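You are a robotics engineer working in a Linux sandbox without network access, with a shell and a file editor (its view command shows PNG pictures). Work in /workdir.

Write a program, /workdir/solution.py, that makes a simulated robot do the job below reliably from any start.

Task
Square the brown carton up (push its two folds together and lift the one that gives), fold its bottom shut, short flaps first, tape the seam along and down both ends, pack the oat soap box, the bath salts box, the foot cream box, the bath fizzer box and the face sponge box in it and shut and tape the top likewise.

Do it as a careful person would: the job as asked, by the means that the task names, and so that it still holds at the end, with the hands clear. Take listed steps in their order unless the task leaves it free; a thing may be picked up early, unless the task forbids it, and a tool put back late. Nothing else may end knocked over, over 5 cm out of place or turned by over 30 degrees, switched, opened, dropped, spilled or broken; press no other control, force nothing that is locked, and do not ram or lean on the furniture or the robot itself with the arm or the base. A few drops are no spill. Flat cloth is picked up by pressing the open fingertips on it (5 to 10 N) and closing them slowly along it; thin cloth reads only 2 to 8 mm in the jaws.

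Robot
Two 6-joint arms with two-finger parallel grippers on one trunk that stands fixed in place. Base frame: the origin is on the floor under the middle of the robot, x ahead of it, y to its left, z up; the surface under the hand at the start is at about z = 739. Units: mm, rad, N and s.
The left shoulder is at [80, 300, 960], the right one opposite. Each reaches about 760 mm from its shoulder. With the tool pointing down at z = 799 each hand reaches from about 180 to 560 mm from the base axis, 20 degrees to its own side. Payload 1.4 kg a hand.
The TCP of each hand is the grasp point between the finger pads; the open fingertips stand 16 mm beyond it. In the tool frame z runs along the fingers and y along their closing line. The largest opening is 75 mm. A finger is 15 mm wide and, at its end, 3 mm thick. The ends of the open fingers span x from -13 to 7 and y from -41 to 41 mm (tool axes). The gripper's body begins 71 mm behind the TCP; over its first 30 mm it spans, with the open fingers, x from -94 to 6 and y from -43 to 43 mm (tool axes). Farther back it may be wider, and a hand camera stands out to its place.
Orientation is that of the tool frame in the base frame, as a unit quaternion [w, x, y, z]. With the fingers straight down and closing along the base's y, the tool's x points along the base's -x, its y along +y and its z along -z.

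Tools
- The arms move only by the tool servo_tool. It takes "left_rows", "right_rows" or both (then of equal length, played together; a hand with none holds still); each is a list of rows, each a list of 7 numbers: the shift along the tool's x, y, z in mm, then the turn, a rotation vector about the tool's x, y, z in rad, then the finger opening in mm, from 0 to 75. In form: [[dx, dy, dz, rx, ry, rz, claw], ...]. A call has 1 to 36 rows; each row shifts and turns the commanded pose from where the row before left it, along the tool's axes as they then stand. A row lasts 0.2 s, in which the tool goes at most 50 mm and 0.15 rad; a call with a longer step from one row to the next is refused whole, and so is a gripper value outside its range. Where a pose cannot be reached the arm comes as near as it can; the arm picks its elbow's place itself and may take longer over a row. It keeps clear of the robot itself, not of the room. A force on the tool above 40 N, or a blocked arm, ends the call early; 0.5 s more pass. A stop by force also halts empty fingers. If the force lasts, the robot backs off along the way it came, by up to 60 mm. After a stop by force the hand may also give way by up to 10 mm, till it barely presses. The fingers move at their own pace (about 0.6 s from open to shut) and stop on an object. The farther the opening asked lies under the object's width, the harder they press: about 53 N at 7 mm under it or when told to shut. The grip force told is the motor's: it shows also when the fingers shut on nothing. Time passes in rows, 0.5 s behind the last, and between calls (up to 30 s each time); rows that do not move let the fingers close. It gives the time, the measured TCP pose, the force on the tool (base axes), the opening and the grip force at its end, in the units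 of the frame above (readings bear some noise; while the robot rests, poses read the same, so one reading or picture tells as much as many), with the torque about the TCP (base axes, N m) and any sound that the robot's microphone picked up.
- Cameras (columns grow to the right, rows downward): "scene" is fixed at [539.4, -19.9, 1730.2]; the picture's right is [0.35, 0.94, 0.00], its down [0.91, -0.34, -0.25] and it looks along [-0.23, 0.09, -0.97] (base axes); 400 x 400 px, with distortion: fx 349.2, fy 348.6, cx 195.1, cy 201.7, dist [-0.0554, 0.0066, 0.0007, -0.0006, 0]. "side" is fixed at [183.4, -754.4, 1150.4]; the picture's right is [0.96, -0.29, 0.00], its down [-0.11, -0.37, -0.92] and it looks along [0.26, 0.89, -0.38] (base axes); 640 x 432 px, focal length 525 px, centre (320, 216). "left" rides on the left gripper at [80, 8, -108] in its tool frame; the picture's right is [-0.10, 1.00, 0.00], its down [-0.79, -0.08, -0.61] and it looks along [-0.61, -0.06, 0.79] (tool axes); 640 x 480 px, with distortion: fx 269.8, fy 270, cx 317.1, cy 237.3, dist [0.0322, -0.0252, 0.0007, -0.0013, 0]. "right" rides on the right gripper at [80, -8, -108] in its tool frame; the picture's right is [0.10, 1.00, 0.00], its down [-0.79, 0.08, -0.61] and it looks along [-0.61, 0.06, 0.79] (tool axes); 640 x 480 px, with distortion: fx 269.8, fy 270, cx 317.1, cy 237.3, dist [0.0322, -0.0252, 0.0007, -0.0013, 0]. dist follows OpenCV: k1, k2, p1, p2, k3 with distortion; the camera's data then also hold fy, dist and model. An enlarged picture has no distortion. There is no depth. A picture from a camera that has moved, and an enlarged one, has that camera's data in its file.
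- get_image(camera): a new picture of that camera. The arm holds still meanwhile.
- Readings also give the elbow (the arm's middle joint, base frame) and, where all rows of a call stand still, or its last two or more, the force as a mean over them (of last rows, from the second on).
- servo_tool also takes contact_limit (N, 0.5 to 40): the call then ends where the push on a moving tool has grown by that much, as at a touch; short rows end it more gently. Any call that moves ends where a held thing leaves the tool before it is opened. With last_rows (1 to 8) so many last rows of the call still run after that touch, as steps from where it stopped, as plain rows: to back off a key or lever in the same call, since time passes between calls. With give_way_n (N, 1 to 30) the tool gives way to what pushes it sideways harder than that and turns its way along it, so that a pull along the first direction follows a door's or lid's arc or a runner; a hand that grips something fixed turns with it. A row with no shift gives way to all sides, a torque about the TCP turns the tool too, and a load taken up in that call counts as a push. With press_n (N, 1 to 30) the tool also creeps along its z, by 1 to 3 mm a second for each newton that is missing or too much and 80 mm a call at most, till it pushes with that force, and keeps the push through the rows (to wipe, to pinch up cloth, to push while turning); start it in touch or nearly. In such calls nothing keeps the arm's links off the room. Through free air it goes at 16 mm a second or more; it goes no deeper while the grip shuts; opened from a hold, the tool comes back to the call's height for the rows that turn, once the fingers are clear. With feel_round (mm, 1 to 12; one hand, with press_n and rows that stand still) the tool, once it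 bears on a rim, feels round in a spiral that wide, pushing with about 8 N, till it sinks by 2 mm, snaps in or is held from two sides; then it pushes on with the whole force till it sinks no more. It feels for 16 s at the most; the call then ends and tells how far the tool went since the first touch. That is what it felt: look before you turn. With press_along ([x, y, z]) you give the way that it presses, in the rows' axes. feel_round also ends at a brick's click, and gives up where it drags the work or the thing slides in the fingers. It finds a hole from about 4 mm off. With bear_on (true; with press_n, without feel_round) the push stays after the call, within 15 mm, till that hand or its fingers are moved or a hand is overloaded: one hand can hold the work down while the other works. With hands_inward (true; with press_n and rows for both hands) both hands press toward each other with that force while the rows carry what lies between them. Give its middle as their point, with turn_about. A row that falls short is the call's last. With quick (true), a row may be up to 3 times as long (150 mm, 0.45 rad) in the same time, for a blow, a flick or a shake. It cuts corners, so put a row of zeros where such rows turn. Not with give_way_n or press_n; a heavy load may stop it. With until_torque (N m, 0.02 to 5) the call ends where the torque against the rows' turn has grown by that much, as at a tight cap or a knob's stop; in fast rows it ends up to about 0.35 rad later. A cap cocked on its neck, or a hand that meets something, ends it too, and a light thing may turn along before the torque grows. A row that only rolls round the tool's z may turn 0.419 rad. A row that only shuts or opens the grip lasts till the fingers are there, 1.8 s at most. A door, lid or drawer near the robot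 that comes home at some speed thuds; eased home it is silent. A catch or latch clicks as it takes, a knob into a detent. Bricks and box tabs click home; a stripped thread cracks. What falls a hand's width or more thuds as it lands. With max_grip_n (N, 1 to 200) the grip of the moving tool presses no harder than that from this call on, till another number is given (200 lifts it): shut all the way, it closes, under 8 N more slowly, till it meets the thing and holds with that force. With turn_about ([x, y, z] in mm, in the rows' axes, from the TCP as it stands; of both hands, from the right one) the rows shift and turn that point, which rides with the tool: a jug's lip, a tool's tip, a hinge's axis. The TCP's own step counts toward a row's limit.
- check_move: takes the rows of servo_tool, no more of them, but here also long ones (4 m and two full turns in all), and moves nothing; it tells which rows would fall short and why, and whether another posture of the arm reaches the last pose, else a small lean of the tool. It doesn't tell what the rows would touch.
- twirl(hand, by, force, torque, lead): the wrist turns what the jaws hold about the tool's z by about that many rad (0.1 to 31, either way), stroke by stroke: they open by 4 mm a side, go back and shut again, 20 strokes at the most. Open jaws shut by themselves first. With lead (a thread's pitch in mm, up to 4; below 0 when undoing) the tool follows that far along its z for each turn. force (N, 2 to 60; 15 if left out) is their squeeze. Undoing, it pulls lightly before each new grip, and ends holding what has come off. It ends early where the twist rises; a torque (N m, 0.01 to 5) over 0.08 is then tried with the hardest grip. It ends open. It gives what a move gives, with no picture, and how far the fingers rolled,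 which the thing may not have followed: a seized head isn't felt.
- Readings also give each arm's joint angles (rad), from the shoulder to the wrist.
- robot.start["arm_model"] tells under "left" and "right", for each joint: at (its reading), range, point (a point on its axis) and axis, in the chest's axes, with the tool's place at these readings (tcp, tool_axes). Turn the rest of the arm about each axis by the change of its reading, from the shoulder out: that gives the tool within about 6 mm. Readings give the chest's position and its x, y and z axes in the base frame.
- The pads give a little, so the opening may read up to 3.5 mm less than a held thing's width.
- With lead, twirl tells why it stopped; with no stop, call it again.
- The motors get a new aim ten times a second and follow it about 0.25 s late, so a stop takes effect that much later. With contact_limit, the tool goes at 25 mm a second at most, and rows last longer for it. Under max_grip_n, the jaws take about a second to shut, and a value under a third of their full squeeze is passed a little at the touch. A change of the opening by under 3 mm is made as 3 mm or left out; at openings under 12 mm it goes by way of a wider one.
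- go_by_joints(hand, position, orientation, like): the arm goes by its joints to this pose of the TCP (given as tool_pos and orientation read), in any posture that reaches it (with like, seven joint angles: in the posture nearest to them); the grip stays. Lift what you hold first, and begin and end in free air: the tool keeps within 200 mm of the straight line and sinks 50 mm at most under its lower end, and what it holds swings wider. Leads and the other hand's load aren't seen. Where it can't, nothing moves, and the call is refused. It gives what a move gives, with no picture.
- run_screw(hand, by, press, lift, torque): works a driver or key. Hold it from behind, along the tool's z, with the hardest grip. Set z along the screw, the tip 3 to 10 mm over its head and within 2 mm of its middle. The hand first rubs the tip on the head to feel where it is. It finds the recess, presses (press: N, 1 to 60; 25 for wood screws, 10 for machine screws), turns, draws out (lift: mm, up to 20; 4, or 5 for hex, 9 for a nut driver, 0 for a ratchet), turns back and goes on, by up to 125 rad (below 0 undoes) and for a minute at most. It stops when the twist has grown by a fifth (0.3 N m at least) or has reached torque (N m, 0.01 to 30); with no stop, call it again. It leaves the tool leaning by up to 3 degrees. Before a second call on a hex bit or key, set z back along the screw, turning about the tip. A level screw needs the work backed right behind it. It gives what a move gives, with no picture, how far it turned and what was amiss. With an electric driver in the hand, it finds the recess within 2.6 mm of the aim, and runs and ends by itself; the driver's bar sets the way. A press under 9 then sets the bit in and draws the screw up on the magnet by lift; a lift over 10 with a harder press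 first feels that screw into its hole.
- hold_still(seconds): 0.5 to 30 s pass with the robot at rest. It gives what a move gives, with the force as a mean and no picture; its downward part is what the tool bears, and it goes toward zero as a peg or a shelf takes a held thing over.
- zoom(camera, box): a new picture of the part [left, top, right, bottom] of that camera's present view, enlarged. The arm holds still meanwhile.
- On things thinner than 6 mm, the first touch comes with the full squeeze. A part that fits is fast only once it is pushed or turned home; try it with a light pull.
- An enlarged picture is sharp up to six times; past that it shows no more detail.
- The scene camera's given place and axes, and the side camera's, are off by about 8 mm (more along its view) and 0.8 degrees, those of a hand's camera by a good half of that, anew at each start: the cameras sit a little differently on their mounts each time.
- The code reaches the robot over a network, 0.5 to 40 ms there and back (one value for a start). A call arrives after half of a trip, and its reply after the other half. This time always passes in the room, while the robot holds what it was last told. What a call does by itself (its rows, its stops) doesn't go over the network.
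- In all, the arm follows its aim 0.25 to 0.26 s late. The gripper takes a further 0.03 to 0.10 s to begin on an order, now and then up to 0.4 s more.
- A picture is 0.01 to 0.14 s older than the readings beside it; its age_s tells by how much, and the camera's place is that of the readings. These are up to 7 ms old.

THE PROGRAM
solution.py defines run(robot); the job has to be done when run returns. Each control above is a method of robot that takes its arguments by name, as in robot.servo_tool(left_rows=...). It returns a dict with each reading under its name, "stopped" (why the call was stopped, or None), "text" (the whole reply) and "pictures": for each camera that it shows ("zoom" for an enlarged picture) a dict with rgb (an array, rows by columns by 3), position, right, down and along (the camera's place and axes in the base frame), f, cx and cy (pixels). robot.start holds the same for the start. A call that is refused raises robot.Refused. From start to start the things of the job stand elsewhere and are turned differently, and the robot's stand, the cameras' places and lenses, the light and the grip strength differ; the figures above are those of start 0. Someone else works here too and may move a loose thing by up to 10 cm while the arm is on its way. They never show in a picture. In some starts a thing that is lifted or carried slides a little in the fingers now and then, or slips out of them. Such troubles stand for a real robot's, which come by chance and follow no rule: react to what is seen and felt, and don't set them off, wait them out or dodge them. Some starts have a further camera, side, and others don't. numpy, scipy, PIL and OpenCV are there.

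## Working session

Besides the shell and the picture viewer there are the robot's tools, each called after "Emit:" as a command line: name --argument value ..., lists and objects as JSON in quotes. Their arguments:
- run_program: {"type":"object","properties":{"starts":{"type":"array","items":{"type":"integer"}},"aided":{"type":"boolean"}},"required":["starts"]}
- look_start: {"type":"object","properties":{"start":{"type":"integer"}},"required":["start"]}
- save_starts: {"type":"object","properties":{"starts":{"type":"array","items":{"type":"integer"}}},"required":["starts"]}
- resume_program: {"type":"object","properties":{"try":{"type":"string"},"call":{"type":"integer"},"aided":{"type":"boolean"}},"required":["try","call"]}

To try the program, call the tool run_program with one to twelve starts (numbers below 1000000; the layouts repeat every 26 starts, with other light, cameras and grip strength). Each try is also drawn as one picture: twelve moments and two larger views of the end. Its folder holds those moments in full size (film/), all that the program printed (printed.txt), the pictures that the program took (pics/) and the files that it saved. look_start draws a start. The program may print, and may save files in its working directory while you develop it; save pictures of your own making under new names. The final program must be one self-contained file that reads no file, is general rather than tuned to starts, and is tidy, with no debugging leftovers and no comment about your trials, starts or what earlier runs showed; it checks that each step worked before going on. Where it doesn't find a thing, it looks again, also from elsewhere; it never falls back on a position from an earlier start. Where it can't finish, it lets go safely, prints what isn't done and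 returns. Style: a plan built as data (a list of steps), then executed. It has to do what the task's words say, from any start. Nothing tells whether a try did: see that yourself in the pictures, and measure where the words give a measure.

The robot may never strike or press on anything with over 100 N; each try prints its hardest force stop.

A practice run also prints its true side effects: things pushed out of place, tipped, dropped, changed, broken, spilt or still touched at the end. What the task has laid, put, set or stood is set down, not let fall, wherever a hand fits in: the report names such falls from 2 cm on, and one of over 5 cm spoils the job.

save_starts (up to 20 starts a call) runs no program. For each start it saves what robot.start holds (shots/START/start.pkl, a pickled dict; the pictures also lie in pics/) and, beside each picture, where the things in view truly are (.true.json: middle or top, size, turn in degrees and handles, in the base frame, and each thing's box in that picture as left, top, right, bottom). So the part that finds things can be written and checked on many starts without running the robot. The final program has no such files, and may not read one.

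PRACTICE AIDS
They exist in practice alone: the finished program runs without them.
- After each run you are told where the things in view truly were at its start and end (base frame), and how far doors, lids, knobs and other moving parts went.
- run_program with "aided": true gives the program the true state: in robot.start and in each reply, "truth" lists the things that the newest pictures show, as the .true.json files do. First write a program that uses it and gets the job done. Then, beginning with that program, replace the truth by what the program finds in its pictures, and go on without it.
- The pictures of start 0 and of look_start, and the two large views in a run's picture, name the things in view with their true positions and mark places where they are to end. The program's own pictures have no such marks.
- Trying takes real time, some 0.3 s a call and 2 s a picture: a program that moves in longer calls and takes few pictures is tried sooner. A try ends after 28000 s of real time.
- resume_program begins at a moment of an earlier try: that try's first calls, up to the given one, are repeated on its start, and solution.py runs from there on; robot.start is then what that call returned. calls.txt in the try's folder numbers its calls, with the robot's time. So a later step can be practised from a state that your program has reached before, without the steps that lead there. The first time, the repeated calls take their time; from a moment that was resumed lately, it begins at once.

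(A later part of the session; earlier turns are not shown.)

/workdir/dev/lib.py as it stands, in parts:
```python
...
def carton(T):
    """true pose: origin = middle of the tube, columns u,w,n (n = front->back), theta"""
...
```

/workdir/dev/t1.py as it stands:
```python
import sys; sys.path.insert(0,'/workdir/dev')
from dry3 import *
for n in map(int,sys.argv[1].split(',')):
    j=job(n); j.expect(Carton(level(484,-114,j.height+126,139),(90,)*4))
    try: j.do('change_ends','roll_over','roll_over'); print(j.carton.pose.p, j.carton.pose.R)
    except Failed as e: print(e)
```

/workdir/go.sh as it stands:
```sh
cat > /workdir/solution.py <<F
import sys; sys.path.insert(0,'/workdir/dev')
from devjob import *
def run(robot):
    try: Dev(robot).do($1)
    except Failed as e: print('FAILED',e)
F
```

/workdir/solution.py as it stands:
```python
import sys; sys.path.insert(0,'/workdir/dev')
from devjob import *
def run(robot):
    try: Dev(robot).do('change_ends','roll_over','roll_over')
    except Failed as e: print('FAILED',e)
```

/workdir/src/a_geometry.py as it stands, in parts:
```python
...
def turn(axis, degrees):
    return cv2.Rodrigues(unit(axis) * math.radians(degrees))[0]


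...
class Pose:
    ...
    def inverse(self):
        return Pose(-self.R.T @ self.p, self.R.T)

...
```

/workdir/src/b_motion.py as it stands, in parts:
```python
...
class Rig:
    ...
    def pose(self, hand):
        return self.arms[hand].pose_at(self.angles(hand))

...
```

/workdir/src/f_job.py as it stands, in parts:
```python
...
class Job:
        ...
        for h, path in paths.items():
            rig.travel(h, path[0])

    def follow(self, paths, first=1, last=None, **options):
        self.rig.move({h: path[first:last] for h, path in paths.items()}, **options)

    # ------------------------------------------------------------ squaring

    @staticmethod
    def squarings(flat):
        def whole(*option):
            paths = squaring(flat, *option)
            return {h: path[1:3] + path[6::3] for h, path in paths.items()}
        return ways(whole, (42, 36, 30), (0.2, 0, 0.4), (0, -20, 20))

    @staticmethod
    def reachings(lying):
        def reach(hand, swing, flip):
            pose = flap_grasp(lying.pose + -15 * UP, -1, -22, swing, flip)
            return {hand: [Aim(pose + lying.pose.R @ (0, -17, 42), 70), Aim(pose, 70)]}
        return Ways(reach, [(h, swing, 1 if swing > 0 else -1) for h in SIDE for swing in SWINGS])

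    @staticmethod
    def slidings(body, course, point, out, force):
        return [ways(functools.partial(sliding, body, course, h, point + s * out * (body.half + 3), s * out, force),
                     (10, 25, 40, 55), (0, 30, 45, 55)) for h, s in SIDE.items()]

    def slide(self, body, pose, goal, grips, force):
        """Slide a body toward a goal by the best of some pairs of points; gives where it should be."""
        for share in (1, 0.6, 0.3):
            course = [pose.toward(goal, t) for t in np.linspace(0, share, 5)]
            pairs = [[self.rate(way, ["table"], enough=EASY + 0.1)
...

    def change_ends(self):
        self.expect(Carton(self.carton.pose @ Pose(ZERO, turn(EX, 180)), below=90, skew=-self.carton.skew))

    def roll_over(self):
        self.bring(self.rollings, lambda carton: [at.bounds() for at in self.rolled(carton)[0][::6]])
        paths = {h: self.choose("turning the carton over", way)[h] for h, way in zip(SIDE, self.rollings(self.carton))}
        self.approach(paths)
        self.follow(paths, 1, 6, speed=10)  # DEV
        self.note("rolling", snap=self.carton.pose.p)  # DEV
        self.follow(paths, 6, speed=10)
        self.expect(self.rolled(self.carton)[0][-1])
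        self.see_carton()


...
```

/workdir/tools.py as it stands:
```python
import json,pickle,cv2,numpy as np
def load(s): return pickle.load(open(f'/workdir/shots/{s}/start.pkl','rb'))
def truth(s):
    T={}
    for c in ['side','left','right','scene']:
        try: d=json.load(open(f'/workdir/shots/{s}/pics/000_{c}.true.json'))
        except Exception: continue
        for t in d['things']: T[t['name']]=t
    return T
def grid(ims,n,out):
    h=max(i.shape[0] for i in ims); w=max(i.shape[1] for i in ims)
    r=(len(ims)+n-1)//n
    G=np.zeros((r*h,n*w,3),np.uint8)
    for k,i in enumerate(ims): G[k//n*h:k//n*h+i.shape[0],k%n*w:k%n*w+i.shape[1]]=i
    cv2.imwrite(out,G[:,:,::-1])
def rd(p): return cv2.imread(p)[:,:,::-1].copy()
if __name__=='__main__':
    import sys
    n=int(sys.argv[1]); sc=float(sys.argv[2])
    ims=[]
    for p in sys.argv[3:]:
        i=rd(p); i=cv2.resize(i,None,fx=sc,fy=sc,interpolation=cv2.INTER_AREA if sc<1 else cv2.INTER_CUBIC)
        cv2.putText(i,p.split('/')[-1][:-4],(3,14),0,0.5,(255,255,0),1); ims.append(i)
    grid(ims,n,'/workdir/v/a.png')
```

Emit:
resume_program --try "067_start4" --call 253 --aided true

```text
start 4: the program ran to its end; ended at 610 s after 50 calls; force stops 0; side effects: none; picture: runs/069_start4/film.png
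truly, at the start (base frame, mm): brown carton middle [420.0, -104.0, 738.0], turned -93.0 degrees; oat soap box middle [530.0, 124.0, 759.0], turned 3.0 degrees; brown carton inside top [375.0, -101.0, 815.0], turned -93.0 degrees; bath salts box middle [524.0, 213.0, 762.0], turned 8.0 degrees; foot cream box middle [625.0, 177.0, 759.0], turned -83.0 degrees; bath fizzer box middle [709.0, 139.0, 763.0], turned -89.0 degrees; face sponge box middle [699.0, 228.0, 758.0], turned -80.0 degrees; brown carton left bottom flap middle [337.0, -64.0, 745.0], turned to 0.0 degrees (shut 90.0, open 0.0); brown carton front bottom flap middle [331.0, -99.0, 738.0], turned to 0.0 degrees (shut 90.0, open 0.0); brown carton left wall middle [422.0, -69.0, 745.0], turned to 2.0 degrees (shut 90.0, open 0.0); brown carton back bottom flap middle [322.0, -248.0, 747.0], turned to 0.0 degrees (shut 90.0, open 0.0); brown carton back wall middle [411.0, -254.0, 747.0], turned to 178.0 degrees (shut 90.0, open 0.0); brown carton right bottom flap middle [324.0, -283.0, 741.0], turned to -0.0 degrees (shut 90.0, open 0.0); brown carton left top flap middle [507.0, -74.0, 745.0], turned to 0.0 degrees (shut 90.0, open 0.0); brown carton front top flap middle [508.0, -109.0, 738.0], turned to 0.0 degrees (shut 90.0, open 0.0); brown carton right wall middle [409.0, -289.0, 741.0], turned to 2.0 degrees (shut 90.0, open 0.0)
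truly, at the end (base frame, mm): brown carton middle [602.0, -123.0, 892.0], turned -104.0 degrees; oat soap box middle [530.0, 124.0, 759.0], turned 3.0 degrees; brown carton inside top [646.0, -134.0, 815.0], turned -104.0 degrees; bath salts box middle [524.0, 213.0, 762.0], turned 8.0 degrees; foot cream box middle [625.0, 177.0, 759.0], turned -83.0 degrees; bath fizzer box middle [709.0, 139.0, 763.0], turned -89.0 degrees; face sponge box middle [699.0, 228.0, 758.0], turned -80.0 degrees; brown carton right top flap middle [493.0, -215.0, 815.0], turned to 0.0 degrees (shut 90.0, open 0.0); brown carton front top flap middle [516.0, -102.0, 892.0], turned to 0.3 degrees (shut 90.0, open 0.0); brown carton left top flap middle [545.0, 2.0, 815.0], turned to 0.0 degrees (shut 90.0, open 0.0); brown carton right wall middle [575.0, -235.0, 815.0], turned to 87.4 degrees (shut 90.0, open 0.0); brown carton back top flap middle [515.0, -109.0, 739.0], turned to 1.1 degrees (shut 90.0, open 0.0); brown carton right bottom flap middle [630.0, -209.0, 813.0], turned to 89.9 degrees (shut 90.0, open 0.0); brown carton front bottom flap middle [652.0, -135.0, 854.0], turned to 90.2 degrees (shut 90.0, open 0.0); brown carton left wall middle [628.0, -18.0, 815.0], turned to 87.4 degrees (shut 90.0, open 0.0); brown carton back wall middle [601.0, -130.0, 738.0], turned to 92.6 degrees (shut 90.0, open 0.0)
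truly, parts that move: brown carton left bottom flap turns from 90 (shut) to 0 (open) degrees: 0 at the start, 0 to 90 on the way, 89.9 at the end; brown carton front bottom flap turns from 90 (shut) to 0 (open) degrees: 0 at the start, 0 to 90.3 on the way, 90.2 at the end; brown carton left wall turns from 90 (shut) to 0 (open) degrees: 2 at the start, 2 to 87.5 on the way, 87.4 at the end; brown carton back bottom flap turns from 90 (shut) to 0 (open) degrees: 0 at the start, 0 to 90.3 on the way, 90.2 at the end; brown carton back wall turns from 90 (shut) to 0 (open) degrees: 178 at the start, 92.5 to 178 on the way, 92.6 at the end; brown carton right bottom flap turns from 90 (shut) to 0 (open) degrees: -0 at the start, -0 to 90 on the way, 89.9 at the end; brown carton left top flap turns from 90 (shut) to 0 (open) degrees: 0 at the start, 0 to 0 on the way, 0 at the end; brown carton front top flap turns from 90 (shut) to 0 (open) degrees: 0 at the start, 0 to 0.7 on the way, 0.3 at the end
== change_ends  (clock 491.7)
== roll_over  (clock 492.7)
  station 0.11 (336 -114 91.9 150) 
  slide  (1 (0.0145 (55 55)) (0.119 (10 30))) 
seen c[ 340 -118  863] az94 w-89 th87.5 kb90 fb90 lb90 rb90
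  station 0.16 (342 -118 86.5 0) 
  slide  (1 (0.577 (10 45)) (0.409 (10 45))) 
seen c[ 336 -118  863] az91 w-89 th87.4 kb90 fb90 lb90 rb90
  station 0.25 (338 -118 91.4 0) 
  turning the carton over 0.38 (25 30) 
  turning the carton over 0.26 (25 30) 
#21 rolling L e[ 5 -3  5] F[3 5 1] w0 R e[-4  9  6] F[-3 -7  1] w0 c[ 455 -113  883] az91 w-55 th87.4 kb90 fb90 lb90 rb90
seen c[ 534 -111  815] az89 w0 th87.4 fb90 lb90 kt1
== roll_over  (clock 566.1)
  station 0.13 (416 -71 73.1 126) 
  slide  (1 (0.391 (10 45)) (0.385 (25 30))) 
seen c[420 -72 815] az72 w0 th87.4 fb90 lb90 rb90 kt1
  station 0.20 (422 -72.1 72.4 0) 
  turning the carton over 0.30 (40 55) 
  turning the carton over 0.47 (10 45) 
#41 rolling L e[-8 -3 -2] F[-1  7  0] w0 R e[3 5 3] F[-3 -5  0] w0 c[ 525 -104  823] az75 w9 th87.4 kb90 fb90 lb90 rb90 kt1
seen c[ 602 -127  815] az76 w0 th87.4 fb90 rb90 kt1
```

```bash
cd /workdir && python3 - <<'E'
p='src/f_job.py'; s=open(p).read()
a=s.index('    @staticmethod\n    def rolled'); b=s.index('    def change_ends')
s=s[:a]+'''    @staticmethod
    def rolled(carton):
        """The carton as it rolls a quarter turn over its far foot edge."""
        bounds = carton.bounds()
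        corner = np.sign((np.cross(UP, carton.pose.R[:, 0]) + UP) @ carton.pose.R) * (0, 1, 1)
        edge = bounds.pose @ Pose(-corner * bounds.half)
        return [carton._replace(pose=edge @ Pose(ZERO, turn(EX, a)) @ edge.inverse() @ carton.pose)
                for a in range(0, 91, 15)]

    def rollings(self, carton):
        """The fingertips lift it by points low on the near side, between which it swings."""
        R = carton.pose.R
        point = np.cross(UP, R[:, 0]) @ R * (0, 55, 36) - 22 * UP @ R
        return self.slidings(carton.bounds(), [at.pose for at in self.rolled(carton)], point, EX, 8)

'''+s[b:]
s=s.replace("self.rolled(carton)[0][::6]","self.rolled(carton)[::6]").replace("self.rolled(self.carton)[0][-1]","self.rolled(self.carton)[-1]")
open(p,'w').write(s)
E
python3 dev/t1.py 4,10,9; grep -n hold_still runs/069_start4/calls.txt | tail -4
```

```text
== change_ends  (clock 0.5)
== roll_over  (clock 1.0)
  station 0.09 (304 -194 83 197) cpu6
  slide  (1 (0.576 (10 45)) (-0.275 (40 30))) cpu6
  slide  (0.6 (0.574 (10 45)) (0.0951 (55 55))) cpu7
  station 0.12 (316 -202 81.4 72.1) cpu9
  slide  (1 (0.576 (10 45)) (0.261 (25 30))) cpu9
  station 0.23 (316 -202 81.4 0) cpu10
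  turning the carton over 0.38 (25 45) cpu10
  turning the carton over 0.23 (10 30) cpu10
== roll_over  (clock 58.1)
  station 0.11 (369 -153 89.4 170) cpu11
  slide  (1 (0.354 (25 45)) (0.476 (25 45))) cpu12
  station 0.25 (369 -153 89.4 0) cpu12
  turning the carton over 0.54 (10 45) cpu12
  turning the carton over 0.37 (10 30) cpu12
[ 501.7 -154.   792.2] [[ 0. -1. -0.]
 [ 1.  0. -0.]
 [-0. -0.  1.]]
== change_ends  (clock 0.5)
== roll_over  (clock 1.0)
  station 0.12 (424 6 115 134) cpu1
  slide  (1 (0.11 (55 55)) (0.321 (55 0))) cpu1
  station 0.25 (424 6 115 0) cpu1
  turning the carton over 0.31 (10 45) cpu1
  turning the carton over 0.31 (55 55) cpu1
== roll_over  (clock 46.2)
  station 0.12 (460 92.6 115 150) cpu3
  slide  (1 (0.588 (10 45)) (0.277 (55 45))) cpu3
  station 0.25 (460 92.6 115 0) cpu3
  turning the carton over 0.46 (10 45) cpu3
  turning the carton over 0.40 (55 45) cpu4
[580.3 148.8 802.1] [[-0.4 -0.9 -0. ]
 [ 0.9 -0.4 -0. ]
 [-0.  -0.   1. ]]
== change_ends  (clock 0.5)
== roll_over  (clock 1.0)
  station 0.12 (424 -234 99 134) cpu2
  slide  (1 (0.576 (10 45)) (0.0944 (55 55))) cpu2
  station 0.25 (424 -234 99 0) cpu3
  turning the carton over 0.43 (40 30) cpu3
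  turning the carton over 0.27 (55 55) cpu3
== roll_over  (clock 46.4)
  station 0.12 (476 -242 91 155) cpu4
  slide  (1 (0.267 (55 0)) (0.338 (55 55))) cpu5
  station 0.25 (476 -242 91 0) cpu6
  turning the carton over 0.29 (40 30) cpu6
  turning the carton over 0.38 (40 45) cpu6
[ 609.5 -239.6  801.6] [[-0. -1. -0.]
 [ 1. -0.  0.]
 [ 0. -0.  1.]]
254:254 491.7 s hold_still
255:255 492.7 s hold_still
283:283 566.1 s hold_still
303:303 610.2 s hold_still
```

Emit:
resume_program --try "067_start4" --call 253 --aided true

```text
start 4: the program ran to its end; ended at 606 s after 50 calls; force stops 0; side effects: none; picture: runs/070_start4/film.png
truly, at the start (base frame, mm): brown carton middle [420.0, -104.0, 738.0], turned -93.0 degrees; oat soap box middle [530.0, 124.0, 759.0], turned 3.0 degrees; brown carton inside top [375.0, -101.0, 815.0], turned -93.0 degrees; bath salts box middle [524.0, 213.0, 762.0], turned 8.0 degrees; foot cream box middle [625.0, 177.0, 759.0], turned -83.0 degrees; bath fizzer box middle [709.0, 139.0, 763.0], turned -89.0 degrees; face sponge box middle [699.0, 228.0, 758.0], turned -80.0 degrees; brown carton left bottom flap middle [337.0, -64.0, 745.0], turned to 0.0 degrees (shut 90.0, open 0.0); brown carton front bottom flap middle [331.0, -99.0, 738.0], turned to 0.0 degrees (shut 90.0, open 0.0); brown carton left wall middle [422.0, -69.0, 745.0], turned to 2.0 degrees (shut 90.0, open 0.0); brown carton back bottom flap middle [322.0, -248.0, 747.0], turned to 0.0 degrees (shut 90.0, open 0.0); brown carton back wall middle [411.0, -254.0, 747.0], turned to 178.0 degrees (shut 90.0, open 0.0); brown carton right bottom flap middle [324.0, -283.0, 741.0], turned to -0.0 degrees (shut 90.0, open 0.0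); brown carton left top flap middle [507.0, -74.0, 745.0], turned to 0.0 degrees (shut 90.0, open 0.0); brown carton front top flap middle [508.0, -109.0, 738.0], turned to 0.0 degrees (shut 90.0, open 0.0); brown carton right wall middle [409.0, -289.0, 741.0], turned to 2.0 degrees (shut 90.0, open 0.0)
truly, at the end (base frame, mm): brown carton middle [576.0, -193.0, 789.0], turned -98.0 degrees; oat soap box middle [530.0, 124.0, 759.0], turned 3.0 degrees; brown carton inside top [500.0, -182.0, 744.0], turned -98.0 degrees; bath salts box middle [524.0, 213.0, 762.0], turned 8.0 degrees; foot cream box middle [625.0, 177.0, 759.0], turned -83.0 degrees; bath fizzer box middle [709.0, 139.0, 763.0], turned -89.0 degrees; face sponge box middle [699.0, 228.0, 758.0], turned -80.0 degrees; brown carton left top flap middle [515.0, -75.0, 874.0], turned to 0.0 degrees (shut 90.0, open 0.0); brown carton back top flap middle [424.0, -178.0, 878.0], turned to 1.0 degrees (shut 90.0, open 0.0); brown carton right top flap middle [485.0, -296.0, 874.0], turned to -0.0 degrees (shut 90.0, open 0.0); brown carton left wall middle [515.0, -75.0, 789.0], turned to 87.4 degrees (shut 90.0, open 0.0); brown carton back wall middle [423.0, -178.0, 789.0], turned to 92.6 degrees (shut 90.0, open 0.0); brown carton right wall middle [484.0, -296.0, 789.0], turned to 87.4 degrees (shut 90.0, open 0.0); brown carton left bottom flap middle [511.0, -113.0, 742.0], turned to 89.9 degrees (shut 90.0, open 0.0); brown carton front top flap middle [576.0, -193.0, 878.0], turned to 1.0 degrees (shut 90.0, open 0.0); brown carton right bottom flap middle [488.0, -258.0, 742.0], turned to 89.9 degrees (shut 90.0, open 0.0)
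truly, parts that move: brown carton left bottom flap turns from 90 (shut) to 0 (open) degrees: 0 at the start, 0 to 90 on the way, 89.9 at the end; brown carton front bottom flap turns from 90 (shut) to 0 (open) degrees: 0 at the start, 0 to 90.3 on the way, 90.2 at the end; brown carton left wall turns from 90 (shut) to 0 (open) degrees: 2 at the start, 2 to 87.5 on the way, 87.4 at the end; brown carton back bottom flap turns from 90 (shut) to 0 (open) degrees: 0 at the start, 0 to 90.3 on the way, 90.2 at the end; brown carton back wall turns from 90 (shut) to 0 (open) degrees: 178 at the start, 92.5 to 178 on the way, 92.6 at the end; brown carton right bottom flap turns from 90 (shut) to 0 (open) degrees: -0 at the start, -0 to 90 on the way, 89.9 at the end; brown carton left top flap turns from 90 (shut) to 0 (open) degrees: 0 at the start, 0 to 0 on the way, 0 at the end; brown carton front top flap turns from 90 (shut) to 0 (open) degrees: 0 at the start, 0 to 1.1 on the way, 1 at the end
== change_ends  (clock 491.7)
== roll_over  (clock 492.7)
  station 0.09 (336 -194 75.9 170) 
  slide  (1 (0.555 (10 45)) (-0.189 (55 55))) 
  slide  (0.6 (0.576 (10 45)) (0.0789 (55 55))) 
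seen c[ 390 -166  863] az100 w-89 th87.5 kb90 fb90 lb90 rb90
  station 0.14 (332 -206 76.6 72.1) 
  slide  (1 (0.575 (10 45)) (0.285 (10 30))) 
seen c[ 337 -205  863] az77 w-89 th87.4 kb90 fb90 lb90 rb90 ft1
  station 0.22 (339 -205 77.3 0) 
  turning the carton over 0.37 (40 30) 
  turning the carton over 0.22 (10 30) 
#21 rolling L e[-6 -6  3] F[0 7 0] w0 R e[-1  6  1] F[-2 -6  0] w0 c[ 438 -226  886] az80 w-48 th87.4 kb90 fb90 lb90 rb90
seen c[ 527 -251  815] az76 w0 th87.4 lb90 rb90 kt1
== roll_over  (clock 558.9)
  station 0.11 (379 -171 84.5 170) 
  slide  (1 (0.394 (40 30)) (0.366 (10 30))) 
seen c[ 383 -171  815] az82 w0 th87.4 fb90 lb90 rb90 kt1
  station 0.25 (385 -171 82.4 0) 
  turning the carton over 0.46 (25 30) 
  turning the carton over 0.35 (10 30) 
#41 rolling L e[ 0 -6  5] F[-1  5  0] w0 R e[-2  5  1] F[-4 -4 -1] w0 c[ 427 -176  816] az82 w86 th87.4 kb90 lb90 rb90 kt1
seen c[ 500 -186  789] az81 w89 th87.4 lb90 rb90
```

```bash
cd /workdir && grep -n hold_still runs/070_start4/calls.txt | tail -3
```

```text
255:255 492.7 s hold_still
283:283 558.9 s hold_still
303:303 605.5 s hold_still
```

```bash
cd /workdir; grep -h "^seen\|^#" runs/06[0-3]_start4/printed.txt | cut -c1-150 | head -14; sh go.sh "'survey','slide_flat','square','stand','fold_short','fold_long'"
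```

```text
#7 slipped L e[-4 -4  2] F[0 0 0] w0 R e[-5 13  7] F[-2  1  1] w0 c[ 419 -155  743] az82 w0 th2.0 
#15 open L e[-4 -3  1] F[ 1 16  2] w0 R e[ 4 -8 -6] F[ -1 -18   4] w0 c[ 425 -146  782] az83 w0 th2.0 
#24 open L e[-3 -5  2] F[ 0 14  0] w0 R e[-2 21 15] F[ -3 -13   9] w0 c[ 420 -132  792] az81 w0 th43.5 
#27 square L e[-2 -2  1] F[0 2 1] w0 R e[-9 11  0] F[ 2 -3  2] w0 c[428 -77 817] az80 w0 th93.4 
#33 over L e[-3  2 -4] F[0 0 0] w0 R e[-9  2  2] F[-2 -3  8] w0 c[440 -19 793] az80 w0 th135.0 
seen c[433 -68 815] az80 w0 th91.7 
#46 grip L e[ 1 -2 10] F[0 0 1] w2 c[430 -69 823] az78 w-5 th89.1 kb-13
seen c[396 -66 863] az104 w-89 th87.7 
#60 in L e[-4  5 -3] F[ 3 -5  6] w0 R e[ 1 -7 -2] F[-2  4  4] w0 c[391 -67 863] az101 w-90 th88.5 lb144 rb145
seen c[390 -68 863] az102 w-89 th88.5 lb87 rb88 ft2
#4 long L e[0 0 2] F[-1  0  9] w0 c[433 -63 863] az103 w-89 th89.6 fb60 lb88 rb88
seen c[443 -55 863] az100 w-89 th87.5 fb34 lb88 rb88
#16 long L e[4 8 0] F[ 4  0 12] w0 c[412 -60 861] az99 w-88 th88.1 kb67 fb56 lb89 rb89
seen c[390 -58 863] az102 w-89 th88.5 kb39 fb34 lb87 rb88
```

Emit:
run_program --starts '[14,19,22]' --aided true

```text
start 14: the program ran to its end; ended at 336 s after 137 calls; force stops 0; side effects: none; picture: runs/071_start14/film.png
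truly, at the start (base frame, mm): brown carton middle [392.0, -91.0, 745.0], turned -93.0 degrees; oat soap box middle [350.0, 125.0, 766.0], turned 14.0 degrees; brown carton inside top [347.0, -88.0, 822.0], turned -93.0 degrees; bath salts box middle [326.0, 212.0, 769.0], turned 19.0 degrees; foot cream box middle [432.0, 196.0, 766.0], turned -72.0 degrees; bath fizzer box middle [522.0, 174.0, 770.0], turned -78.0 degrees; face sponge box middle [494.0, 260.0, 765.0], turned -69.0 degrees; brown carton left bottom flap middle [309.0, -51.0, 751.0], turned to 0.0 degrees (shut 90.0, open 0.0); brown carton front bottom flap middle [303.0, -86.0, 745.0], turned to 0.0 degrees (shut 90.0, open 0.0); brown carton left wall middle [394.0, -56.0, 751.0], turned to 2.0 degrees (shut 90.0, open 0.0); brown carton back bottom flap middle [295.0, -236.0, 754.0], turned to 0.0 degrees (shut 90.0, open 0.0); brown carton back wall middle [383.0, -241.0, 754.0], turned to 178.0 degrees (shut 90.0, open 0.0); brown carton left top flap middle [479.0, -61.0, 751.0], turned to 0.0 degrees (shut 90.0, open 0.0); brown carton front top flap middle [481.0, -96.0, 745.0], turned to 0.0 degrees (shut 90.0, open 0.0); gift tray middle [419.0, 192.0, 750.0], turned -74.0 degrees; brown carton right bottom flap middle [296.0, -271.0, 748.0], turned to -0.0 degrees (shut 90.0, open 0.0)
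truly, at the end (base frame, mm): brown carton middle [381.0, -190.0, 870.0], turned -52.0 degrees; oat soap box middle [365.0, 152.0, 766.0], turned 15.0 degrees; brown carton inside top [442.0, -143.0, 914.0], turned -52.0 degrees; bath salts box middle [326.0, 212.0, 769.0], turned 19.0 degrees; foot cream box middle [432.0, 196.0, 766.0], turned -72.0 degrees; bath fizzer box middle [522.0, 174.0, 770.0], turned -78.0 degrees; face sponge box middle [494.0, 260.0, 765.0], turned -69.0 degrees; brown carton front bottom flap middle [403.0, -173.0, 947.0], turned to 46.0 degrees (shut 90.0, open 0.0); brown carton left bottom flap middle [397.0, -88.0, 917.0], turned to 88.5 degrees (shut 90.0, open 0.0); brown carton left wall middle [375.0, -57.0, 870.0], turned to 87.6 degrees (shut 90.0, open 0.0); brown carton back bottom flap middle [486.0, -116.0, 949.0], turned to 40.8 degrees (shut 90.0, open 0.0); brown carton right bottom flap middle [490.0, -203.0, 917.0], turned to 88.4 degrees (shut 90.0, open 0.0); brown carton left top flap middle [375.0, -57.0, 785.0], turned to -0.0 degrees (shut 90.0, open 0.0); gift tray middle [419.0, 192.0, 750.0], turned -74.0 degrees; brown carton back wall middle [506.0, -101.0, 870.0], turned to 92.4 degrees (shut 90.0, open 0.0); brown carton right wall middle [512.0, -234.0, 870.0], turned to 87.6 degrees (shut 90.0, open 0.0)
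truly, parts that move: brown carton left bottom flap turns from 90 (shut) to 0 (open) degrees: 0 at the start, 0 to 144.2 on the way, 88.5 at the end; brown carton front bottom flap turns from 90 (shut) to 0 (open) degrees: 0 at the start, 0 to 56.9 on the way, 46 at the end; brown carton left wall turns from 90 (shut) to 0 (open) degrees: 2 at the start, 2 to 135 on the way, 87.6 at the end; brown carton back bottom flap turns from 90 (shut) to 0 (open) degrees: 0 at the start, -13.4 to 54.5 on the way, 40.8 at the end; brown carton back wall turns from 90 (shut) to 0 (open) degrees: 178 at the start, 45 to 178 on the way, 92.4 at the end; brown carton left top flap turns from 90 (shut) to 0 (open) degrees: 0 at the start, 0 to 0 on the way, -0 at the end; brown carton front top flap turns from 90 (shut) to 0 (open) degrees: 0 at the start, 0 to 2 on the way, 1.1 at the end; brown carton right bottom flap turns from 90 (shut) to 0 (open) degrees: -0 at the start, -0 to 144.2 on the way, 88.4 at the end
== survey  (clock 1.1)
== slide_flat  (clock 94.7)
  station -0.00 (391 -163 -110 0) 
  slide  (1 (0.521 (25 0)) (0.286 (10 0))) 
== square  (clock 119.1)
  touch  (30 0.4 0) 
  open  (5.5 0.642 362 343) 
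#57 open L e[-11  -7   1] F[ 2 15  2] w0 R e[4 9 8] F[ -2 -14   7] w0 c[ 402 -119  794] az83 w0 th39.0 
#60 square L e[-11  -8   0] F[-1  3  0] w0 R e[-3 10  1] F[ 0 -4  5] w0 c[406 -59 823] az82 w0 th97.3 lb2
#66 over L e[ 0  0 -4] F[ 0 -1  0] w0 R e[-3 -3  3] F[-3 -4  9] w0 c[429   1 800] az89 w0 th135.0 kb-4 lb7
seen c[430 -52 822] az91 w0 th90.4 kb-1 lb1
== stand  (clock 172.5)
  station 0.13 (432 -52 107 0) 
  standing the carton up 0.22 (left 60 1) 
#79 grip L e[ 1 -2 10] F[0 0 1] w3 c[429 -54 829] az90 w-5 th87.9 kb-13 lb1
seen c[426 -54 870] az107 w-89 th87.0 lb1
== fold_short  (clock 205.1)
  station 0.25 (428 -54 107 0) 
  a short flap 0.44 (30 0) 
  a short flap 0.53 (30 -15) 
#93 in L e[-3  5 -2] F[ 2 -5  4] w0 R e[  4 -10   1] F[-4  3  4] w0 c[419 -58 870] az105 w-90 th87.9 lb144 rb144
seen c[419 -58 870] az105 w-89 th87.9 lb86 rb87
== fold_long  (clock 242.4)
  station 0.08 (451 -138 129 85.4) 
  slide  (1 (0.502 (10 45)) (0.206 (40 45))) 
seen c[ 454 -131  870] az127 w-89 th87.4 lb86 rb87
  station 0.15 (456 -131 128 0) 
  a long flap 0.37 (left ([-0.1  0.9 -0.5] 65.1)) 
#115 long L e[ 4 -4  4] F[ 2 -3  0] w0 c[ 456 -132  870] az128 w-89 th88.3 fb57 lb88 rb87 ft2
seen c[ 455 -131  870] az128 w-89 th88.2 fb46 lb88 rb87
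  a long flap 0.44 (left ([-0.1 -0.9 -0.5] 65.1)) 
#127 long L e[1 1 4] F[-1  1  0] w0 c[ 443 -146  870] az127 w-89 th87.6 kb54 fb56 lb89 rb89
seen c[ 443 -146  870] az127 w-89 th87.6 kb41 fb46 lb88 rb88

start 19: the program crashed; ended at 64 s after 38 calls; force stops 0; side effects: none; picture: runs/071_start19/film.png
truly, at the start (base frame, mm): brown carton middle [419.0, 148.0, 742.0], turned -47.0 degrees; oat soap box middle [163.0, 467.0, 763.0], turned -53.0 degrees; brown carton inside top [387.0, 118.0, 818.0], turned -47.0 degrees; bath salts box middle [235.0, 521.0, 766.0], turned -48.0 degrees; foot cream box middle [260.0, 417.0, 763.0], turned -139.0 degrees; bath fizzer box middle [274.0, 326.0, 767.0], turned -145.0 degrees; face sponge box middle [343.0, 384.0, 762.0], turned -136.0 degrees; brown carton left bottom flap middle [333.0, 116.0, 748.0], turned to 0.0 degrees (shut 90.0, open 0.0); brown carton front bottom flap middle [354.0, 88.0, 742.0], turned to 0.0 degrees (shut 90.0, open 0.0); gift tray middle [251.0, 428.0, 746.0], turned -141.0 degrees; brown carton back bottom flap middle [457.0, -22.0, 751.0], turned to 0.0 degrees (shut 90.0, open 0.0); brown carton left wall middle [395.0, 174.0, 748.0], turned to 2.0 degrees (shut 90.0, open 0.0); brown carton right bottom flap middle [483.0, -45.0, 744.0], turned to -0.0 degrees (shut 90.0, open 0.0); brown carton back wall middle [522.0, 39.0, 751.0], turned to 178.0 degrees (shut 90.0, open 0.0); brown carton left top flap middle [458.0, 232.0, 748.0], turned to 0.0 degrees (shut 90.0, open 0.0); brown carton front top flap middle [484.0, 209.0, 742.0], turned to 0.0 degrees (shut 90.0, open 0.0)
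truly, at the end (base frame, mm): brown carton middle [419.0, 148.0, 742.0], turned -47.0 degrees; brown carton inside top [387.0, 118.0, 818.0], turned -47.0 degrees; bath salts box middle [235.0, 521.0, 766.0], turned -48.0 degrees; foot cream box middle [260.0, 417.0, 763.0], turned -139.0 degrees; bath fizzer box middle [274.0, 326.0, 767.0], turned -145.0 degrees; face sponge box middle [343.0, 384.0, 762.0], turned -136.0 degrees; gift tray middle [251.0, 428.0, 746.0], turned -141.0 degrees; brown carton left wall middle [395.0, 174.0, 748.0], turned to 2.0 degrees (shut 90.0, open 0.0); brown carton left bottom flap middle [333.0, 116.0, 748.0], turned to 0.0 degrees (shut 90.0, open 0.0); brown carton left top flap middle [458.0, 232.0, 748.0], turned to 0.0 degrees (shut 90.0, open 0.0); brown carton front bottom flap middle [354.0, 88.0, 742.0], turned to 0.0 degrees (shut 90.0, open 0.0); brown carton front top flap middle [484.0, 209.0, 742.0], turned to 0.0 degrees (shut 90.0, open 0.0); brown carton back bottom flap middle [457.0, -22.0, 751.0], turned to 0.0 degrees (shut 90.0, open 0.0); brown carton right bottom flap middle [483.0, -45.0, 744.0], turned to -0.0 degrees (shut 90.0, open 0.0)
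truly, parts that move: brown carton left bottom flap turns from 90 (shut) to 0 (open) degrees: 0 at the start, 0 to 0 on the way, 0 at the end; brown carton front bottom flap turns from 90 (shut) to 0 (open) degrees: 0 at the start, 0 to 0 on the way, 0 at the end; brown carton back bottom flap turns from 90 (shut) to 0 (open) degrees: 0 at the start, 0 to 0 on the way, 0 at the end; brown carton left wall turns from 90 (shut) to 0 (open) degrees: 2 at the start, 2 to 2 on the way, 2 at the end; brown carton right bottom flap turns from 90 (shut) to 0 (open) degrees: -0 at the start, -0 to -0 on the way, -0 at the end; brown carton back wall turns from 90 (shut) to 0 (open) degrees: 178 at the start, 178 to 178 on the way, 178 at the end; brown carton left top flap turns from 90 (shut) to 0 (open) degrees: 0 at the start, 0 to 0 on the way, 0 at the end; brown carton front top flap turns from 90 (shut) to 0 (open) degrees: 0 at the start, 0 to 0 on the way, 0 at the end
== survey  (clock 1.1)
Traceback (most recent call last):
  File "solution.py", line 4, in run
    try: Dev(robot).do('survey','slide_flat','square','stand','fold_short','fold_long')
         ~~~~~~~~~~~~~^^^^^^^^^^^^^^^^^^^^^^^^^^^^^^^^^^^^^^^^^^^^^^^^^^^^^^^^^^^^^^^^^
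  File "/workdir/dev/devjob.py", line 34, in do
    s.rig.wait(.5); print('== %s %s (clock %.1f)'%(n,short(a) if a else '',s.rig.reading['clock']),flush=True); s.rig.robot.save(True); getattr(s,n)(*a)
                                                                                                                                        ~~~~~~~~~~~~^^^^
  File "/workdir/src/f_job.py", line 59, in survey
    gifts = np.mean([pose.p for pose in self.gifts.values()], 0)
                     ^^^^^^
AttributeError: 'NoneType' object has no attribute 'p'

start 22: the program ran to its end; ended at 186 s after 85 calls; force stops 0; side effects: parcel left bottom is still touched; parcel right bottom is still touched; picture: runs/071_start22/film.png
truly, at the start (base frame, mm): oat soap box middle [433.0, 283.0, 761.0], turned -72.0 degrees; brown carton inside top [516.0, -96.0, 816.0], turned -101.0 degrees; bath salts box middle [518.0, 313.0, 764.0], turned -67.0 degrees; foot cream box middle [509.0, 206.0, 761.0], turned -158.0 degrees; bath fizzer box middle [494.0, 115.0, 765.0], turned -164.0 degrees; face sponge box middle [578.0, 148.0, 760.0], turned -155.0 degrees; brown carton front bottom flap middle [472.0, -88.0, 740.0], turned to 0.0 degrees (shut 90.0, open 0.0); brown carton left bottom flap middle [483.0, -54.0, 746.0], turned to 0.0 degrees (shut 90.0, open 0.0); brown carton back bottom flap middle [443.0, -235.0, 749.0], turned to 0.0 degrees (shut 90.0, open 0.0); gift tray middle [505.0, 219.0, 744.0], turned -160.0 degrees; brown carton right bottom flap middle [440.0, -270.0, 742.0], turned to -0.0 degrees (shut 90.0, open 0.0); brown carton left wall middle [566.0, -70.0, 746.0], turned to 2.0 degrees (shut 90.0, open 0.0); brown carton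 back wall middle [531.0, -252.0, 749.0], turned to 178.0 degrees (shut 90.0, open 0.0); brown carton right wall middle [524.0, -287.0, 742.0], turned to 2.0 degrees (shut 90.0, open 0.0); brown carton left top flap middle [650.0, -87.0, 746.0], turned to 0.0 degrees (shut 90.0, open 0.0); brown carton front top flap middle [647.0, -122.0, 740.0], turned to 0.0 degrees (shut 90.0, open 0.0)
truly, at the end (base frame, mm): brown carton middle [412.0, -108.0, 864.0], turned -75.0 degrees; oat soap box middle [433.0, 283.0, 761.0], turned -72.0 degrees; brown carton inside top [486.0, -88.0, 909.0], turned -75.0 degrees; bath salts box middle [518.0, 313.0, 764.0], turned -67.0 degrees; foot cream box middle [509.0, 206.0, 761.0], turned -158.0 degrees; bath fizzer box middle [494.0, 115.0, 765.0], turned -164.0 degrees; face sponge box middle [578.0, 148.0, 760.0], turned -155.0 degrees; brown carton right bottom flap middle [515.0, -196.0, 949.0], turned to 2.7 degrees (shut 90.0, open 0.0); brown carton left bottom flap middle [458.0, 16.0, 949.0], turned to 3.9 degrees (shut 90.0, open 0.0); brown carton left wall middle [458.0, 18.0, 864.0], turned to 88.5 degrees (shut 90.0, open 0.0); brown carton right wall middle [516.0, -198.0, 864.0], turned to 88.5 degrees (shut 90.0, open 0.0); brown carton back bottom flap middle [561.0, -72.0, 953.0], turned to -0.4 degrees (shut 90.0, open 0.0); brown carton front bottom flap middle [413.0, -108.0, 953.0], turned to 1.0 degrees (shut 90.0, open 0.0); brown carton back wall middle [561.0, -72.0, 864.0], turned to 91.5 degrees (shut 90.0, open 0.0); brown carton left top flap middle [458.0, 18.0, 779.0], turned to -0.0 degrees (shut 90.0, open 0.0); brown carton right top flap middle [515.0, -198.0, 779.0], turned to 0.0 degrees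 (shut 90.0, open 0.0)
truly, parts that move: brown carton front bottom flap turns from 90 (shut) to 0 (open) degrees: 0 at the start, 0 to 1.1 on the way, 1 at the end; brown carton left bottom flap turns from 90 (shut) to 0 (open) degrees: 0 at the start, 0 to 3.9 on the way, 3.9 at the end; brown carton back bottom flap turns from 90 (shut) to 0 (open) degrees: 0 at the start, -12.7 to 1.5 on the way, -0.4 at the end; brown carton right bottom flap turns from 90 (shut) to 0 (open) degrees: -0 at the start, -0 to 2.7 on the way, 2.7 at the end; brown carton left wall turns from 90 (shut) to 0 (open) degrees: 2 at the start, 2 to 135 on the way, 88.5 at the end; brown carton back wall turns from 90 (shut) to 0 (open) degrees: 178 at the start, 45 to 178 on the way, 91.5 at the end; brown carton right wall turns from 90 (shut) to 0 (open) degrees: 2 at the start, 2 to 135 on the way, 88.5 at the end; brown carton left top flap turns from 90 (shut) to 0 (open) degrees: 0 at the start, 0 to 0 on the way, -0 at the end
== survey  (clock 1.1)
== slide_flat  (clock 93.8)
  station 0.17 (544 -178 -101 0) 
== square  (clock 94.9)
  touch  (30 0.4 -20) 
  open  (5.5 3.92 358 337) 
#49 open L e[-6 -7  2] F[ 6 16  2] w0 R e[ 4 17 13] F[ -4 -14   9] w0 c[ 552 -160  792] az79 w0 th41.5 
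#52 square L e[-4 -3  1] F[2 5 3] w0 R e[-2 15  2] F[-2 -3  2] w0 c[ 563 -101  818] az79 w0 th95.7 lb2
#58 over L e[-1  0 -6] F[1 0 0] w0 R e[-8  3  0] F[-1 -2  9] w0 c[586 -40 794] az79 w0 th135.0 fb1 lb1
seen c[583 -89 817] az80 w0 th91.8 fb1 lb1
== stand  (clock 144.0)
  station 0.07 (495 -88.5 105 90) 
  standing the carton up 0.19 (left 72 1) 
#71 grip L e[ 0 -1  8] F[0 0 0] w3 c[583 -89 823] az79 w-4 th88.9 kb-13 lb1
seen c[486 -89 864] az105 w-89 th88.6 lb1 ft1
== fold_short  (clock 176.4)
  station 0.25 (488 -89.3 105 0) 
  a short flap 0.28 (40 0) 
  a short flap 0.27 (30 -30) 
  >> stopped in row 11 (left hand): the arm was blocked (hand on something outside); the commanded pose is now the measured one
FAILED a move was stopped: stopped in row 11 (left hand): the arm was blocked (hand on something outside); the commanded pose is now the measured one
```

```bash
cd /workdir; for r in 041 042; do cat runs/${r}_start4/solution.py | tail -22; cut -c1-170 runs/${r}_start4/printed.txt | tail -12; done; python3 tools.py 2 0.8 runs/071_start22/film/1[01]*.png
```

```text
import sys; sys.path.insert(0,'/workdir/dev')
from acts import *
def run(robot):
    rig=rig_of(robot); rig.move({h:Aim(rig.arms[h].aim.pose+vec(0,70*SIDE[h],40),0) for h in SIDE}); snap(rig,'s',None); c,th=true_carton(rig)
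    top=Pose((475,-70,914),turn(UP,137)); carry(rig,top_frame(c),top); snap(rig,'carried',None)
    if not DRY: top=top_frame(true_carton(rig)[0])
    long_flaps(rig,top); park(rig,'left')
    view(rig,'right',vec(300,-570,760),vec(290,-540,1050))
    gun=true_gun(rig,Pose((470,-660,772),turn(UP,-12))); rig.mem['gun']=gun; rig.robot.save()
s L e[ 2 -1  0] F[ 1 -1  1] w0 R e[-1 -1  0] F[-1  0 -1] w0 c[377 -62 863] u-93 w-89 th87 kb-2 lb80 rb77
carry 0.4456387102912341 ('left', 1, 50, 1)
carried L e[ 1 -1  1] F[ 1 -1  0] w40 R e[ 1 -1  0] F[0 0 0] w0 c[494 -77 863] u-45 w-89 th87 kb-2 fb-2 lb80 rb77
long 0.2994473813816414 ((30, -60, -90), (30, -25, 90))
4 L e[-2  2 -4] F[6 4 2] w0 R e[ 1 -1  5] F[-6 -6  2] w0 c[493 -77 863] u-45 w-89 th89 kb8 fb14 lb80 rb77 kt1
/workdir/dev/dbg.py:47: RuntimeWarning: invalid value encountered in arcsin
  c,th=true_carton(rig); o.append('c%s u%d w%d th%d'%(np.round(c.p).astype(int),heading(c.R[:,0]),np.degrees(np.arcsin(c.R[2,1])),th))
6 L e[14 17 13] F[ 6  8 12] w0 R e[-32 -29 -29] F[-5 -6  5] w0 kb15 fb3 lb80 rb78 ft2
8 L e[27 27 39] F[ 0 11 19] w0 R e[-37 -34  -7] F[-6 -5 17] w0 c[495 -76 863] u-45 w-89 th90 kb15 fb2 lb80 rb78 kt2
back L e[1 0 4] F[0 0 1] w0 R e[-1 -1  1] F[1 0 0] w0 c[493 -76 863] u-44 w-90 th88 kb4 fb2 lb80 rb77 kt1
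gun [360.0, -545.0, 772.0] -18.0 0 [[266.0, -533.0, 772.0]]
import sys; sys.path.insert(0,'/workdir/dev')
from acts import *
def run(robot):
    rig=rig_of(robot); snap(rig,'s',None); c,th=true_carton(rig); top=top_frame(c)
    P={h:short_path(top,h,5,36,20)[h] for h in SIDE}
    for t in (0,0,10,30,60,120):
        rig.move({h:P[h][5:] for h in SIDE},12)
        for k in range(0,t,30): rig.wait(min(30,t))
        snap(rig,'in',None); rig.move({h:[w._replace(force=ZERO) for w in P[h][-2:4:-1]] for h in SIDE},15,rest=3); snap(rig,t,None,[])
    rig.wait(30); snap(rig,'later',None,[])
0 c[377 -62 863] u-93 w-89 th87 kb-2 lb83 rb81
in L e[-4  3  1] F[-2 -5  8] w0 R e[-5 -8 -1] F[0 5 4] w0 c[379 -62 863] u-93 w-89 th87 kb-2 lb146 rb146
0 c[377 -62 863] u-93 w-89 th87 kb-2 lb85 rb83
in L e[-5  4  2] F[-1 -5  6] w0 R e[-4 -8 -1] F[0 4 4] w0 c[379 -62 863] u-92 w-89 th87 kb-2 lb147 rb146
10 c[378 -62 863] u-93 w-89 th87 kb-2 lb96 rb97
in L e[-4  4  0] F[-1 -5  5] w0 R e[-4 -7 -1] F[1 4 5] w0 c[379 -62 863] u-93 w-89 th87 kb-2 lb147 rb146
30 c[378 -61 863] u-93 w-89 th87 kb-2 lb95 rb95
in L e[-4  4  2] F[-1 -4  5] w0 R e[-2 -7 -1] F[1 4 5] w0 c[380 -61 863] u-93 w-90 th87 kb-2 lb146 rb146
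60 c[379 -60 863] u-93 w-90 th87 kb-2 lb96 rb96
in L e[-4  4  0] F[ 0 -5  5] w0 R e[-3 -6  0] F[1 4 5] w0 c[382 -60 863] u-93 w-89 th87 kb-2 lb146 rb145
120 c[380 -60 863] u-93 w-89 th87 kb-2 lb89 rb88
later c[380 -60 863] u-93 w-89 th87 kb-2 lb89 rb88
```

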